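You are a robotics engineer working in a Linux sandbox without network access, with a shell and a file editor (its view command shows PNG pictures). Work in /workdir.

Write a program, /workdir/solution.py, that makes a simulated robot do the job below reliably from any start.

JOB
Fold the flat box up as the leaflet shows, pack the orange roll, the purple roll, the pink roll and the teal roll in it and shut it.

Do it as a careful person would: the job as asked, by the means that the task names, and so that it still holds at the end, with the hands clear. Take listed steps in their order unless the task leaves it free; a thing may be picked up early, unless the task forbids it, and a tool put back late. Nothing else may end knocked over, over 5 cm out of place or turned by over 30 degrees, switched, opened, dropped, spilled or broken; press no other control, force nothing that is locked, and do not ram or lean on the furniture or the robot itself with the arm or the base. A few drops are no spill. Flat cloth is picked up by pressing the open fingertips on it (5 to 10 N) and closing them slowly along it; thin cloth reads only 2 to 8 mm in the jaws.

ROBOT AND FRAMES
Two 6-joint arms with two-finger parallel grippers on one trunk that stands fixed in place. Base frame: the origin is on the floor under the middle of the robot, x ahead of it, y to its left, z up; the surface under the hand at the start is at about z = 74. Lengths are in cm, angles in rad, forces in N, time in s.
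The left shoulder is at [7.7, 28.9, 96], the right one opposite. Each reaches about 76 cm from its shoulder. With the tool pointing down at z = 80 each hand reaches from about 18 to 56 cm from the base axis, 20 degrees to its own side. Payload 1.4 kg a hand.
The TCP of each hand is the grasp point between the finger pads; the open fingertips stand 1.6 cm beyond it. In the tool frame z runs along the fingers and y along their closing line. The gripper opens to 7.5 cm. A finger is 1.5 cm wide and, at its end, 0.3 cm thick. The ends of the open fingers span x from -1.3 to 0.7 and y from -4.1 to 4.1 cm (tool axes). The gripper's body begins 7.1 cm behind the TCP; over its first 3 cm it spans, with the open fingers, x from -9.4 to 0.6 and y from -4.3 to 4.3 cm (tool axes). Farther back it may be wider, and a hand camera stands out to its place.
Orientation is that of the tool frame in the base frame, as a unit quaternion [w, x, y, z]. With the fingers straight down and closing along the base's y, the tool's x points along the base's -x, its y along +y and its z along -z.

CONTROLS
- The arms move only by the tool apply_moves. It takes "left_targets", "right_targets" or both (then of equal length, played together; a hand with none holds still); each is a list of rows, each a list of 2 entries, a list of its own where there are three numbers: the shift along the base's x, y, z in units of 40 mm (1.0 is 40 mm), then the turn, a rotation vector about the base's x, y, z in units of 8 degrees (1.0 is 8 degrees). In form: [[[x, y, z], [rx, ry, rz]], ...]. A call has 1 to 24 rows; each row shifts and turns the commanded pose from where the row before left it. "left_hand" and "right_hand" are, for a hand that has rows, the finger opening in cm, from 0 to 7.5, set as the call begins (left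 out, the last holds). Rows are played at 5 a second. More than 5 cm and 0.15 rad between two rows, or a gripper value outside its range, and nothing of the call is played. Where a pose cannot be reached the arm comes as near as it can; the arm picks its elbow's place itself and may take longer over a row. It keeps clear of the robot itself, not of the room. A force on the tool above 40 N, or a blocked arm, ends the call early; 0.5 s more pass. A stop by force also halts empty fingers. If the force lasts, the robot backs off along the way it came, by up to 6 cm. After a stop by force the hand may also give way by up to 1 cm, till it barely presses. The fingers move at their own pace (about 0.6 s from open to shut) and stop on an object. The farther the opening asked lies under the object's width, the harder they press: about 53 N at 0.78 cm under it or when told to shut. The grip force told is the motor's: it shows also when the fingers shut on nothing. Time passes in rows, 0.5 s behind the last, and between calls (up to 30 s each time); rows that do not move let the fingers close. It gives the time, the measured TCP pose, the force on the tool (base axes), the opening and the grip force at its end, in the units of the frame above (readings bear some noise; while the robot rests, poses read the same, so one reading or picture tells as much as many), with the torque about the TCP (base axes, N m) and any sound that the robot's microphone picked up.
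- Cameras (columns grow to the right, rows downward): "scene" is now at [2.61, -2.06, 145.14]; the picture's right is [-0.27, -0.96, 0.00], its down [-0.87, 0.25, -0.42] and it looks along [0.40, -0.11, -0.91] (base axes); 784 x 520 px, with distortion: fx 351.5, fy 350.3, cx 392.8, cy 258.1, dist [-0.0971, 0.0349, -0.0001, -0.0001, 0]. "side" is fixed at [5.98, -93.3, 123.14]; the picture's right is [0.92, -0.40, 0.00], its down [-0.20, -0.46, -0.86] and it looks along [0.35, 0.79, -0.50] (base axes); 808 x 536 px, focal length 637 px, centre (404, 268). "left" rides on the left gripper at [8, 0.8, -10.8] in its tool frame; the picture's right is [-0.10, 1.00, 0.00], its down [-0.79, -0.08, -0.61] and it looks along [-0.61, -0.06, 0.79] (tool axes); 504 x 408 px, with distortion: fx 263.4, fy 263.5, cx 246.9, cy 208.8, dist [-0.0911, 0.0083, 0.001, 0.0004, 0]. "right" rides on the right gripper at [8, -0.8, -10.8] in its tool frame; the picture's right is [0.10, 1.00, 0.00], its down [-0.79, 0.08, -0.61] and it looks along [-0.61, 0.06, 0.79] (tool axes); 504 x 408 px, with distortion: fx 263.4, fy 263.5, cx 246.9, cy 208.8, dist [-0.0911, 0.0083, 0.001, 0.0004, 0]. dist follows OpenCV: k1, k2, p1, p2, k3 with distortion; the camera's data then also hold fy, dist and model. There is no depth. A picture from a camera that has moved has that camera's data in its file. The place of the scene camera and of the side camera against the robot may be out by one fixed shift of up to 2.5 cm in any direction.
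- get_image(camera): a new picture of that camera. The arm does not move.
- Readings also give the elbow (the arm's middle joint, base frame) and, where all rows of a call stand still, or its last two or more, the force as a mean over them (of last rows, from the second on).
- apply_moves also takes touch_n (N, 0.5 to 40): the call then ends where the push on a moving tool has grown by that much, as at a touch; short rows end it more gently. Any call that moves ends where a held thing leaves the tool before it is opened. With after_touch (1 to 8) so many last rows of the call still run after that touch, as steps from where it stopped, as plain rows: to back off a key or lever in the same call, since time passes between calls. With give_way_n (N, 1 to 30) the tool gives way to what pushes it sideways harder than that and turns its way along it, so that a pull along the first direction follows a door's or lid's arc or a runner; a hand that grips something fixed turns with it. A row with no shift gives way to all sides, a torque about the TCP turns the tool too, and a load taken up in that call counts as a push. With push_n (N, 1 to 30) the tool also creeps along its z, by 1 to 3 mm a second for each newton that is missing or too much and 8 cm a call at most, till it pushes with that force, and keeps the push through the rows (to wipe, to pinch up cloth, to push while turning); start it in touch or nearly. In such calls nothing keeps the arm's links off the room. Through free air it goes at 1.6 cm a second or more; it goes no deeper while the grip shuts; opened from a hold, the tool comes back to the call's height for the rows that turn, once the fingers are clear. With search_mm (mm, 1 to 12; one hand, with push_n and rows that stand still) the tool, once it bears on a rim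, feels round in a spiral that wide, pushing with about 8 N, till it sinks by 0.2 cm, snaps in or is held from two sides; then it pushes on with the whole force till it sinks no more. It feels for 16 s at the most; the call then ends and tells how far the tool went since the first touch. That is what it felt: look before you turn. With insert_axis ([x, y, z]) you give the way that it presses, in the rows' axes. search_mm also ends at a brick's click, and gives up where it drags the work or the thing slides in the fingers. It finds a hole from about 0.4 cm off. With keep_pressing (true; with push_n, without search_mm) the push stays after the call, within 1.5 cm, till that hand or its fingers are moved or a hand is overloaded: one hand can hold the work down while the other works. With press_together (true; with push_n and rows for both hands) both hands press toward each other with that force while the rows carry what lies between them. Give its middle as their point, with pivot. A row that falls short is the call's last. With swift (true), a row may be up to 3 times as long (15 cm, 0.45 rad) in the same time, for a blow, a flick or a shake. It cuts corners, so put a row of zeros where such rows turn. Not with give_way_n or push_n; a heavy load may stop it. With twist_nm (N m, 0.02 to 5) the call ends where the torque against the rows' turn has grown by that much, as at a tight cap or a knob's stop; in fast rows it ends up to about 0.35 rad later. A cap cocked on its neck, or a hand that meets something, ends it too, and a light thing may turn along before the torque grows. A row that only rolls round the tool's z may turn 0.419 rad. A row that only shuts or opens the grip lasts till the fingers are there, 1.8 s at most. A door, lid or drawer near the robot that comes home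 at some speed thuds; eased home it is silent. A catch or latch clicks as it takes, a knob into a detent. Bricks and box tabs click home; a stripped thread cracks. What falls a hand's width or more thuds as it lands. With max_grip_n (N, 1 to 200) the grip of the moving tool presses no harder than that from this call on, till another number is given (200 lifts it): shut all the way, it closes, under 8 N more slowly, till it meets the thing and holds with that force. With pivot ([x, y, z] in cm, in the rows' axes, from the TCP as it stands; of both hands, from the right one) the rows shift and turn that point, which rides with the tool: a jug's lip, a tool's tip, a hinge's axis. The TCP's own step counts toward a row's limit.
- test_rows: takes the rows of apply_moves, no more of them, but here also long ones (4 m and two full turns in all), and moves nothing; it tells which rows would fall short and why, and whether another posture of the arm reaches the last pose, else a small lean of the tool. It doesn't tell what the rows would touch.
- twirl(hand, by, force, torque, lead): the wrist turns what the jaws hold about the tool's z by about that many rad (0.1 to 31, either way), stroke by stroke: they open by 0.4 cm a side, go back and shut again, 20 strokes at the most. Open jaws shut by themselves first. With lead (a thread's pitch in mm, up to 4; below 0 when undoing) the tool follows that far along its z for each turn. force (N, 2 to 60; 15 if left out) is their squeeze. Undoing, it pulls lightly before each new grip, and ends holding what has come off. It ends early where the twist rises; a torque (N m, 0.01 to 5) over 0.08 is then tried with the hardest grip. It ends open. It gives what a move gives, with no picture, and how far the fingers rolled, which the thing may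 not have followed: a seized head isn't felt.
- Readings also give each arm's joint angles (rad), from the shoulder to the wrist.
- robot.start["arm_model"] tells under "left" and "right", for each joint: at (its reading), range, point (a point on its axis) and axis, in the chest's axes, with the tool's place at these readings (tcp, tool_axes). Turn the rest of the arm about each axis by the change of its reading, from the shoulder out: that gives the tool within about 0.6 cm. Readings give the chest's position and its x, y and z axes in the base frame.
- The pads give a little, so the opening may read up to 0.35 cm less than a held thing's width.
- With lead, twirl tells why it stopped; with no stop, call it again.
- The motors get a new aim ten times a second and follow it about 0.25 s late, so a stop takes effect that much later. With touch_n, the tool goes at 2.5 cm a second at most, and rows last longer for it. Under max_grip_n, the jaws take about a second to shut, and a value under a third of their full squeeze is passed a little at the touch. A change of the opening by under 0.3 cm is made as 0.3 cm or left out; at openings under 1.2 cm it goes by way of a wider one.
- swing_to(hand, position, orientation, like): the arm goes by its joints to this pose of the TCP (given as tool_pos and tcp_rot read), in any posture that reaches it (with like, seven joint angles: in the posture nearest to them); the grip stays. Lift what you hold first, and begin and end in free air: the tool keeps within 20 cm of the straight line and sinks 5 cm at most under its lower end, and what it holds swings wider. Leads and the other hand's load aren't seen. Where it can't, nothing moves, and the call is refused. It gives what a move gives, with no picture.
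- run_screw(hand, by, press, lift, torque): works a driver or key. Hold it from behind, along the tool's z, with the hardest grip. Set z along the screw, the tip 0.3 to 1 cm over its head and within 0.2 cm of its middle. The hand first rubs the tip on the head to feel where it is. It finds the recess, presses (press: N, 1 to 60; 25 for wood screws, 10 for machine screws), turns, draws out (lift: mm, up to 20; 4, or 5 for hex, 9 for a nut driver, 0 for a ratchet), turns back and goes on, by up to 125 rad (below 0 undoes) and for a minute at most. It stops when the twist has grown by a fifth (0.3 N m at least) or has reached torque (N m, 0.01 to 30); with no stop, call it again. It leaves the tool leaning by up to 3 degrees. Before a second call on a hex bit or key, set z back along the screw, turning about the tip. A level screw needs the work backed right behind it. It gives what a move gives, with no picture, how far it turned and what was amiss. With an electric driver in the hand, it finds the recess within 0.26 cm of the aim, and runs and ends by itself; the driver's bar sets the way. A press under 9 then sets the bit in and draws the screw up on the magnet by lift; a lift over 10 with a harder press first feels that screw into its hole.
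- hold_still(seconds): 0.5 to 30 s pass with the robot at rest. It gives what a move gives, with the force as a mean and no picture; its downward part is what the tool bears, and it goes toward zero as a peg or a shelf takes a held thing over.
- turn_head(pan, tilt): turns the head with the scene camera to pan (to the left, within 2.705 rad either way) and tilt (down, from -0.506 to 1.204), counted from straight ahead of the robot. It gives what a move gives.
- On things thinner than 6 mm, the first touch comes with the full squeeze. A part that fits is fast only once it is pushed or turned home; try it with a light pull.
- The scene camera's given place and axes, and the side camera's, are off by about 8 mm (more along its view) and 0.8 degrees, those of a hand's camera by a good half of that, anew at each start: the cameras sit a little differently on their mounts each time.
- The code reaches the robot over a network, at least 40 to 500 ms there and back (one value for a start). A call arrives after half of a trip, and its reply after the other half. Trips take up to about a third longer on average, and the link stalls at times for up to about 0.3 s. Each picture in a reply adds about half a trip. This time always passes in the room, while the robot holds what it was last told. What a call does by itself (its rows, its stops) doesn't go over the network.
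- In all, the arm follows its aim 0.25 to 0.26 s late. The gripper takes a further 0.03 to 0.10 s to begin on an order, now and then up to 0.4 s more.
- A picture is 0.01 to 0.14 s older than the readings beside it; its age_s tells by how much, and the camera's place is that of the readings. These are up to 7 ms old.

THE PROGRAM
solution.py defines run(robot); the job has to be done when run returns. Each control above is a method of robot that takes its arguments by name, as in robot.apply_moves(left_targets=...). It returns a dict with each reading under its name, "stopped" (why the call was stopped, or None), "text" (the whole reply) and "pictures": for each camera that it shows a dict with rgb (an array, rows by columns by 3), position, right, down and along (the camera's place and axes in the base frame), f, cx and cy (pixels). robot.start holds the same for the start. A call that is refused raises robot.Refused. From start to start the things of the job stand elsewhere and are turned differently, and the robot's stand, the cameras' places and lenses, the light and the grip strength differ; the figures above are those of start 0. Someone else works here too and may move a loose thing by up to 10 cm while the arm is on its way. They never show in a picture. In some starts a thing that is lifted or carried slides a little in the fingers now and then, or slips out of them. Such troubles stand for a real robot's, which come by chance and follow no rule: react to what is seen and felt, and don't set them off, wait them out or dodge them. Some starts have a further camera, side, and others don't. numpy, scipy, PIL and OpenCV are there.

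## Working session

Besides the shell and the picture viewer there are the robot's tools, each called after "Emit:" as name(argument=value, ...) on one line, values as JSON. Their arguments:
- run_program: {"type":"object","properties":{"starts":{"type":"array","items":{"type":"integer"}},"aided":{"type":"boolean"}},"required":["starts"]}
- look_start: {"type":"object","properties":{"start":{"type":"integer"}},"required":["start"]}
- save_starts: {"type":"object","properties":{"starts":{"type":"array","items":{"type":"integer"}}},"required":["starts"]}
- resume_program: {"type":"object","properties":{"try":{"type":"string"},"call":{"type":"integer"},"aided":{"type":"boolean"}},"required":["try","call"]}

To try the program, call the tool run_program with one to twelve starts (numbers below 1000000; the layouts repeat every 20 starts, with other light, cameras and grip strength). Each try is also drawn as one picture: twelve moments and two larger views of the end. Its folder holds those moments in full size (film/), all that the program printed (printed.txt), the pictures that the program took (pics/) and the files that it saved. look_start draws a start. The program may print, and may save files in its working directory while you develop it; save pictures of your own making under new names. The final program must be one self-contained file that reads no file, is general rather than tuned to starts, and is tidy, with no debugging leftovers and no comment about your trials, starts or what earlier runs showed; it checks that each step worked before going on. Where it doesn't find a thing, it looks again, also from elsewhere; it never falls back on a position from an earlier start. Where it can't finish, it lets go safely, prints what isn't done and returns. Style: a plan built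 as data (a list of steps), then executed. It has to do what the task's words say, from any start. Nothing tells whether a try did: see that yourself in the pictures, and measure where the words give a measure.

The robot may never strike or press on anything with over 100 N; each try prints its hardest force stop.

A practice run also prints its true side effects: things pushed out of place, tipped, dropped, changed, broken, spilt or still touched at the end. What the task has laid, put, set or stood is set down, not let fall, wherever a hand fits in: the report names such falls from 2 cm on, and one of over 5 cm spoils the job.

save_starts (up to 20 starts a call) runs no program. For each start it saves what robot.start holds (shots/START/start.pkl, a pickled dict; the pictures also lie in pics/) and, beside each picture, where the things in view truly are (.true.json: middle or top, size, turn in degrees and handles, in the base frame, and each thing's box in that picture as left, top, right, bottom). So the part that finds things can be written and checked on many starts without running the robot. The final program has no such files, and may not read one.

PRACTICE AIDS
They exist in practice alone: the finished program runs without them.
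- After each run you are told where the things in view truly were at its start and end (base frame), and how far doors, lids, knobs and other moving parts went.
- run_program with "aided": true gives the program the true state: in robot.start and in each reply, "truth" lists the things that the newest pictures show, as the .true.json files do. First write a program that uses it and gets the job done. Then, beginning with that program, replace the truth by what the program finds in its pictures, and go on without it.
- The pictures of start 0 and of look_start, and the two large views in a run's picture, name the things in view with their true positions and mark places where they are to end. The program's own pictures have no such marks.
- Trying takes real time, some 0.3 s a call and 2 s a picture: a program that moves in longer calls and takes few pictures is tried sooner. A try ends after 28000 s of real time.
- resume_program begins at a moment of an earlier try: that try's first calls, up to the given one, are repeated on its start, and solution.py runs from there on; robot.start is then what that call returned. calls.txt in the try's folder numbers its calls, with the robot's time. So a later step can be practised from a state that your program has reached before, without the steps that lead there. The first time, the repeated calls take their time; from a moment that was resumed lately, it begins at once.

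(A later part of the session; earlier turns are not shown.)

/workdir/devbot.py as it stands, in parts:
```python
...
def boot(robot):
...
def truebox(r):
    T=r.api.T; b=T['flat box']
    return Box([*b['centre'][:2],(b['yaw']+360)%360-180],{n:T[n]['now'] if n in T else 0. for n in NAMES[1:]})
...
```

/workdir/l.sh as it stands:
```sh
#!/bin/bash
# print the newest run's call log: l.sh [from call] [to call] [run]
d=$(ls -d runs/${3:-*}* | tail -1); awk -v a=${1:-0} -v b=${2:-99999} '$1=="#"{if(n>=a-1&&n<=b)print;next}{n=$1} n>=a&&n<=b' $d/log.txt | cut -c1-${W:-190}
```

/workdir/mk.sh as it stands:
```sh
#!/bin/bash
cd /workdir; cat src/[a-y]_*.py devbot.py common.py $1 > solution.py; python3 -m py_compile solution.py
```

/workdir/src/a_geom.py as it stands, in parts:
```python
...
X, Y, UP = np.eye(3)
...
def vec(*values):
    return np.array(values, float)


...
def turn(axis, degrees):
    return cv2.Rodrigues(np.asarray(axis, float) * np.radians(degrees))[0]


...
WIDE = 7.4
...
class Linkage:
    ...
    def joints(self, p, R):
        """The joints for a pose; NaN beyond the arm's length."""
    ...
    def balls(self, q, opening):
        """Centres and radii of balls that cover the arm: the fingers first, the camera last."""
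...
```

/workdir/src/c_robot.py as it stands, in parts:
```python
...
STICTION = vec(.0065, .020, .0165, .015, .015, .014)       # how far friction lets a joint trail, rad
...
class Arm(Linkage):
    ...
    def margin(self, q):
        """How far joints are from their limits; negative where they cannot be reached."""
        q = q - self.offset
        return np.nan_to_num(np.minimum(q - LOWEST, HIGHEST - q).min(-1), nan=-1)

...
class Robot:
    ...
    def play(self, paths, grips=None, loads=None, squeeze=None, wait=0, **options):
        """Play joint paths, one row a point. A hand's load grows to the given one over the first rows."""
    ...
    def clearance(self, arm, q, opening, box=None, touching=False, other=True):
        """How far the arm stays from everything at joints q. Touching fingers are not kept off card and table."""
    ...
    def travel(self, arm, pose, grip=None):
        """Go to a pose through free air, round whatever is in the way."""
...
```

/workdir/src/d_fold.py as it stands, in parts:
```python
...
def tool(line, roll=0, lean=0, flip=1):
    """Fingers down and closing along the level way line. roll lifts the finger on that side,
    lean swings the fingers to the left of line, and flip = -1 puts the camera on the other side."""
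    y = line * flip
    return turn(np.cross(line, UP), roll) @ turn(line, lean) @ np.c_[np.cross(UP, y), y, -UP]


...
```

Emit:
resume_program(try="038_start18", call=38, aided=true)

```text
start 18: the program ran to its end; ended at 93 s after 12 calls; force stops 1, the hardest at 52 N; side effects: roll box right side is still touched; picture: runs/039_start18/film.png
truly, at the start (base frame, cm): flat box middle [39.5, -10.4, 74.1], turned 173.0 degrees; orange roll middle [35.6, 22.7, 75.5], turned -141.0 degrees; flat box inside top [39.4, -10.5, 74.3], turned 173.0 degrees; purple roll middle [35.4, 14.1, 75.5], turned -106.0 degrees; pink roll middle [44.2, 22.6, 75.5], turned -71.0 degrees; teal roll middle [44.0, 14.0, 75.5], turned -36.0 degrees; flat box right side middle [29.4, -9.2, 74.1], turned to 0.0 degrees (shut 90.0, open 0.0); flat box right front ear middle [30.7, 1.5, 74.1], turned to 0.0 degrees (shut 90.0, open 0.0); label roll tray middle [39.8, 18.4, 74.6], turned -91.0 degrees; flat box right back ear middle [28.2, -19.7, 74.1], turned to 0.0 degrees (shut 90.0, open 0.0); flat box front wall middle [40.7, 0.2, 74.1], turned to -0.0 degrees (shut 90.0, open 0.0); flat box wall top middle [40.9, 2.5, 74.1], turned to 0.0 degrees (shut 90.0, open 0.0); flat box back wall middle [38.2, -20.9, 74.1], turned to -0.0 degrees (shut 90.0, open 0.0); flat box inner wall middle [41.2, 4.7, 74.1], turned to 0.0 degrees (shut 90.0, open 0.0); flat box right lid wing middle [27.9, -30.2, 74.1], turned to 0.0 degrees (shut 90.0, open 0.0); flat box left side middle [49.5, -11.5, 74.1], turned to 0.0 degrees (shut 90.0, open 0.0)
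truly, at the end (base frame, cm): flat box middle [35.0, -14.6, 74.3], turned 177.0 degrees; orange roll middle [35.6, 22.7, 75.5], turned -141.0 degrees; flat box inside top [35.0, -14.8, 74.5], turned 177.0 degrees; purple roll middle [35.4, 14.1, 75.5], turned -106.0 degrees; pink roll middle [44.2, 22.6, 75.5], turned -71.0 degrees; teal roll middle [44.0, 14.0, 75.5], turned -36.0 degrees; flat box right side middle [24.9, -14.0, 74.4], turned to 9.0 degrees (shut 90.0, open 0.0); flat box right back ear middle [24.3, -24.5, 74.4], turned to 0.0 degrees (shut 90.0, open 0.0); flat box right front ear middle [25.6, -3.3, 74.4], turned to -0.0 degrees (shut 90.0, open 0.0); flat box back wall middle [34.4, -25.2, 74.3], turned to 0.4 degrees (shut 90.0, open 0.0); flat box front wall middle [35.6, -4.0, 74.3], turned to 0.0 degrees (shut 90.0, open 0.0); flat box right lid wing middle [24.6, -35.0, 74.2], turned to 0.0 degrees (shut 90.0, open 0.0); flat box wall top middle [35.8, -1.7, 74.3], turned to -0.0 degrees (shut 90.0, open 0.0); flat box inner wall middle [35.9, 0.5, 74.3], turned to -0.0 degrees (shut 90.0, open 0.0); flat box lid middle [33.7, -35.3, 74.4], turned to -0.0 degrees (shut 90.0, open 0.0); flat box left side middle [45.1, -15.2, 74.5], turned to 0.0 degrees (shut 90.0, open 0.0)
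truly, parts that move: flat box right side turns from 90 (shut) to 0 (open) degrees: 0 at the start, 0 to 39 on the way, 9 at the end; flat box right front ear turns from 90 (shut) to 0 (open) degrees: 0 at the start, 0 to 0 on the way, -0 at the end; flat box right back ear turns from 90 (shut) to 0 (open) degrees: 0 at the start, 0 to 0 on the way, 0 at the end; flat box front wall turns from 90 (shut) to 0 (open) degrees: -0 at the start, -0 to -0 on the way, 0 at the end; flat box wall top turns from 90 (shut) to 0 (open) degrees: 0 at the start, 0 to 0 on the way, -0 at the end; flat box back wall turns from 90 (shut) to 0 (open) degrees: -0 at the start, -0 to 0.5 on the way, 0.4 at the end; flat box inner wall turns from 90 (shut) to 0 (open) degrees: 0 at the start, 0 to 0 on the way, -0 at the end; flat box right lid wing turns from 90 (shut) to 0 (open) degrees: 0 at the start, 0 to 0 on the way, 0 at the end
pinch near side 16 a-10..58 h1.1 0,-20,-1: 
STOP 48 stopped in row 5 (right hand): the force on the tool passed its limit at 52 N (the readings are from after the
FAIL stopped in row 5 (right hand): the force on the tool passed its limit at 52 N (the readings are from after the stop); the commanded pose is now the measured one
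```

```bash
cd /workdir; ./l.sh
```

```text
# pinch near side 16 a-10..58 h1.1 0,-20,-1: 
39 travel:691 R24 e-4.7,0.9,12.5 r-17,-20,98 F2,2,1 T-6,-1,5 o5.9g0 | ns16 B34.9,-14.6,-3.0
40 travel:691 R24 e-0.2,-0.2,6.9 r-1,2,0 F1,0,1 T-7,1,2 o5.9g0 | 
41 travel:691 R8 e-0.2,-0.2,-0.4 r0,1,0 F1,-1,3 T-7,1,4 o5.9g0 | 
43 pinch_fold:980 R5 e-0.5,-0.3,-0.5 r-1,1,0 F1,-1,3 T4,4,2 o4.4g0 | 
44 settle:630 R2 e1.3,0.4,0.6 r1,-2,0 F0,0,-2 T6,1,4 o4.1g0 | 
45 settle:630 R2 e-1.2,-0.6,-0.7 r-1,2,0 F0,-1,1 T4,-4,1 o4.1g0 | 
46 settle:630 R2 e1.3,0.4,0.7 r0,-2,0 F0,0,-2 T2,6,4 o4.1g0 | 
47 settle:630 R2 e-1.0,-0.6,-0.7 r-1,2,0 F1,-1,2 T3,5,3 o4.1g0 | 
48 pinch_fold:980 R7 e-1.8,-1.3,0.3 r-1,3,0 F0,-3,6 T-11,4,6 o4.1g0 | ns9
# FAIL stopped in row 5 (right hand): the force on the tool passed its limit at 52 N (the readings are from after the stop); the commanded pose is now the measured one
```

```bash
cd /workdir; cat > e21.py <<'E'
RESUME=""
def run(robot):
    r=boot(robot); r.box=truebox(r); r.leaflet=vec(r.api.T['label roll tray']['centre'][0]+15,0,74),vec(-.866,0,.5); r.low_things=[(vec(35,0,0),60,80)]
    rng=np.random.default_rng(1); D=[]; keep=STICTION.copy(); STICTION[:]=0
    for k in range(16):
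        Q={}
        for h,a in r.arms.items():
            s=1 if h=='left' else -1
            while True:
                P=vec(rng.uniform(22,52),s*rng.uniform(16,45),rng.uniform(86,104)),turn(UP,rng.uniform(-90,90))@tool(Y,rng.uniform(-55,55),rng.uniform(-55,25))
                q=a.joints(*P)
                if a.margin(q)>.12 and r.clearance(a,q,WIDE)>4 and (a.balls(q,WIDE)[0][:,1]*s).min()>8: break
            try: r.travel(a,P); Q[h]=q
            except Failed as e: print(e)
        for sgn in (1,-1):
            d=sgn*vec(.03,.055,-.05,.04,.04,.04)
            r.play({h:[q-d*t for t in (.5,1,1,.75,.5,.3,.15,0)] for h,q in Q.items()},wait=2)
            for h,q in Q.items(): a=r.arms[h]; D.append((h,q,np.sign(d),q-a.joints(*a.reading),a.felt,r.api.o[h+'_joint angles']))
    pickle.dump(D,open('fric.pkl','wb'))
E
./mk.sh e21.py && python3 mock.py 18 | cut -c1-100 &&  python3 mock.py 9
```

```text
(no output)
```

Emit:
run_program(starts=[18,9], aided=true)

```text
start 18: the program crashed; ended at 223 s after 67 calls; force stops 0; side effects: none; picture: runs/040_start18/film.png
truly, at the start (base frame, cm): flat box middle [39.5, -10.4, 74.1], turned 173.0 degrees; orange roll middle [35.6, 22.7, 75.5], turned -141.0 degrees; flat box inside top [39.4, -10.5, 74.3], turned 173.0 degrees; purple roll middle [35.4, 14.1, 75.5], turned -106.0 degrees; pink roll middle [44.2, 22.6, 75.5], turned -71.0 degrees; teal roll middle [44.0, 14.0, 75.5], turned -36.0 degrees; flat box right side middle [29.4, -9.2, 74.1], turned to 0.0 degrees (shut 90.0, open 0.0); flat box right front ear middle [30.7, 1.5, 74.1], turned to 0.0 degrees (shut 90.0, open 0.0); label roll tray middle [39.8, 18.4, 74.6], turned -91.0 degrees; flat box right back ear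 middle [28.2, -19.7, 74.1], turned to 0.0 degrees (shut 90.0, open 0.0); flat box front wall middle [40.7, 0.2, 74.1], turned to -0.0 degrees (shut 90.0, open 0.0); flat box wall top middle [40.9, 2.5, 74.1], turned to 0.0 degrees (shut 90.0, open 0.0); flat box back wall middle [38.2, -20.9, 74.1], turned to -0.0 degrees (shut 90.0, open 0.0); flat box inner wall middle [41.2, 4.7, 74.1], turned to 0.0 degrees (shut 90.0, open 0.0); flat box right lid wing middle [27.9, -30.2, 74.1], turned to 0.0 degrees (shut 90.0, open 0.0); flat box left side middle [49.5, -11.5, 74.1], turned to 0.0 degrees (shut 90.0, open 0.0)
truly, at the end (base frame, cm): flat box middle [39.5, -10.4, 74.1], turned 173.0 degrees; orange roll middle [35.6, 22.7, 75.5], turned -141.0 degrees; flat box inside top [39.4, -10.5, 74.3], turned 173.0 degrees; purple roll middle [35.4, 14.1, 75.5], turned -106.0 degrees; pink roll middle [44.2, 22.6, 75.5], turned -71.0 degrees; teal roll middle [44.0, 14.0, 75.5], turned -36.0 degrees; flat box right lid wing middle [27.9, -30.2, 74.1], turned to 0.0 degrees (shut 90.0, open 0.0); flat box right back ear middle [28.2, -19.7, 74.1], turned to 0.0 degrees (shut 90.0, open 0.0); flat box lid middle [37.1, -31.0, 74.1], turned to 0.0 degrees (shut 90.0, open 0.0); flat box back wall middle [38.2, -20.9, 74.1], turned to -0.0 degrees (shut 90.0, open 0.0); label roll tray middle [39.8, 18.4, 74.6], turned -91.0 degrees; flat box lid flap middle [36.0, -40.6, 74.1], turned to 0.0 degrees (shut 90.0, open 0.0); flat box right side middle [29.4, -9.2, 74.1], turned to 0.0 degrees (shut 90.0, open 0.0); flat box left lid wing middle [46.2, -32.3, 74.1], turned to 0.0 degrees (shut 90.0, open 0.0); flat box left back ear middle [48.3, -22.0, 74.1], turned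 to 0.0 degrees (shut 90.0, open 0.0); flat box left side middle [49.5, -11.5, 74.1], turned to 0.0 degrees (shut 90.0, open 0.0)
truly, parts that move: flat box right side turns from 90 (shut) to 0 (open) degrees: 0 at the start, 0 to 0 on the way, 0 at the end; flat box right front ear turns from 90 (shut) to 0 (open) degrees: 0 at the start, 0 to 0 on the way, 0 at the end; flat box right back ear turns from 90 (shut) to 0 (open) degrees: 0 at the start, 0 to 0 on the way, 0 at the end; flat box front wall turns from 90 (shut) to 0 (open) degrees: -0 at the start, -0 to -0 on the way, -0 at the end; flat box wall top turns from 90 (shut) to 0 (open) degrees: 0 at the start, 0 to 0 on the way, 0 at the end; flat box back wall turns from 90 (shut) to 0 (open) degrees: -0 at the start, -0 to -0 on the way, -0 at the end; flat box inner wall turns from 90 (shut) to 0 (open) degrees: 0 at the start, 0 to 0 on the way, 0 at the end; flat box right lid wing turns from 90 (shut) to 0 (open) degrees: 0 at the start, 0 to 0 on the way, 0 at the end
KEY 67 left hand out of reach, approached as far as the arm can row 2 (row 2: the arm would meet the robot's body; short by 0.8 cm and 0.052 rad)
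Traceback (most recent call last):
  File "solution.py", line 951, in run
    r.play({h:[q-d*t for t in (.5,1,1,.75,.5,.3,.15,0)] for h,q in Q.items()},wait=2)
    ~~~~~~^^^^^^^^^^^^^^^^^^^^^^^^^^^^^^^^^^^^^^^^^^^^^^^^^^^^^^^^^^^^^^^^^^^^^^^^^^^
  File "solution.py", line 606, in play
    raise Stopped(trouble)
<run_path>.Stopped: left hand out of reach, approached as far as the arm can: row 2 (row 2: the arm would meet the robot's body; short by 0.8 cm and 0.052 rad)

start 9: the program ran to its end; ended at 231 s after 67 calls; force stops 0; side effects: none; picture: runs/040_start9/film.png
truly, at the start (base frame, cm): flat box middle [43.9, -13.4, 74.1], turned -170.0 degrees; orange roll middle [41.6, 24.7, 75.5], turned -147.0 degrees; flat box inside top [43.9, -13.5, 74.3], turned -170.0 degrees; purple roll middle [40.5, 16.2, 75.5], turned -112.0 degrees; pink roll middle [50.1, 23.7, 75.5], turned -77.0 degrees; teal roll middle [49.1, 15.1, 75.5], turned -42.0 degrees; flat box right front ear middle [32.1, -4.5, 74.1], turned to 0.0 degrees (shut 90.0, open 0.0); flat box right side middle [33.9, -15.1, 74.1], turned to 0.0 degrees (shut 90.0, open 0.0); flat box front wall middle [42.1, -2.9, 74.1], turned to -0.0 degrees (shut 90.0, open 0.0); flat box wall top middle [41.7, -0.6, 74.1], turned to 0.0 degrees (shut 90.0, open 0.0); flat box inner wall middle [41.3, 1.6, 74.1], turned to 0.0 degrees (shut 90.0, open 0.0); label roll tray middle [45.3, 19.9, 74.6], turned -97.0 degrees; flat box right back ear middle [35.7, -25.5, 74.1], turned to 0.0 degrees (shut 90.0, open 0.0); flat box left front ear middle [52.0, -1.1, 74.1], turned to 0.0 degrees (shut 90.0, open 0.0); flat box back wall middle [45.7, -23.8, 74.1], turned to -0.0 degrees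 (shut 90.0, open 0.0); flat box left side middle [53.9, -11.7, 74.1], turned to 0.0 degrees (shut 90.0, open 0.0)
truly, at the end (base frame, cm): flat box middle [43.9, -13.4, 74.1], turned -170.0 degrees; orange roll middle [41.6, 24.7, 75.5], turned -147.0 degrees; flat box inside top [43.9, -13.5, 74.3], turned -170.0 degrees; purple roll middle [40.5, 16.2, 75.5], turned -112.0 degrees; pink roll middle [50.1, 23.7, 75.5], turned -77.0 degrees; teal roll middle [49.1, 15.1, 75.5], turned -42.0 degrees; flat box right back ear middle [35.7, -25.5, 74.1], turned to 0.0 degrees (shut 90.0, open 0.0); flat box right lid wing middle [38.4, -35.6, 74.1], turned to 0.0 degrees (shut 90.0, open 0.0); flat box right side middle [33.9, -15.1, 74.1], turned to 0.0 degrees (shut 90.0, open 0.0); flat box back wall middle [45.7, -23.8, 74.1], turned to -0.0 degrees (shut 90.0, open 0.0); label roll tray middle [45.3, 19.9, 74.6], turned -97.0 degrees; flat box lid middle [47.4, -33.8, 74.1], turned to 0.0 degrees (shut 90.0, open 0.0); flat box right front ear middle [32.1, -4.5, 74.1], turned to 0.0 degrees (shut 90.0, open 0.0); flat box lid flap middle [49.0, -43.3, 74.1], turned to 0.0 degrees (shut 90.0, open 0.0); flat box left back ear middle [55.6, -22.1, 74.1], turned to 0.0 degrees (shut 90.0, open 0.0); flat box front wall middle [42.1, -2.9, 74.1], turned to -0.0 degrees (shut 90.0, open 0.0)
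truly, parts that move: flat box right front ear turns from 90 (shut) to 0 (open) degrees: 0 at the start, 0 to 0 on the way, 0 at the end; flat box right side turns from 90 (shut) to 0 (open) degrees: 0 at the start, 0 to 0 on the way, 0 at the end; flat box front wall turns from 90 (shut) to 0 (open) degrees: -0 at the start, -0 to -0 on the way, -0 at the end; flat box wall top turns from 90 (shut) to 0 (open) degrees: 0 at the start, 0 to 0 on the way, 0 at the end; flat box inner wall turns from 90 (shut) to 0 (open) degrees: 0 at the start, 0 to 0 on the way, 0 at the end; flat box right back ear turns from 90 (shut) to 0 (open) degrees: 0 at the start, 0 to 0 on the way, 0 at the end; flat box left front ear turns from 90 (shut) to 0 (open) degrees: 0 at the start, 0 to 0 on the way, 0 at the end; flat box back wall turns from 90 (shut) to 0 (open) degrees: -0 at the start, -0 to -0 on the way, -0 at the end
KEY 64 left hand out of reach, approached as far as the arm can row 11 (row 11: the arm would meet the robot's body; short by 0.5 cm and 0.052 rad)
left hand out of reach, approached as far as the arm can: row 11 (row 11: the arm would meet the robot's body; short by 0.5 cm and 0.052 rad)
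```

```bash
cd /workdir; ls; ls src; ls runs | tail -5; wc -l src/*.py devbot.py common.py e19.py e21.py mock.py
```

```text
__pycache__
cam.py
common.py
devbot.py
dv.py
e17.py
e18.py
e19.py
e20.py
e21.py
flatfit.py
l.sh
mk.sh
mock.py
mont.py
old
p.sh
pics
runs
shots
solution.py
src
start0
t11.py
t12.py
t13.py
v
a_geom.py
b_vision.py
c_robot.py
d_fold.py
e_roll.py
037_start18
038_start18
039_start18
040_start18
040_start9
  272 src/a_geom.py
  196 src/b_vision.py
  274 src/c_robot.py
   36 src/d_fold.py
   54 src/e_roll.py
   79 devbot.py
   23 common.py
   73 e19.py
   19 e21.py
   52 mock.py
 1078 total
```

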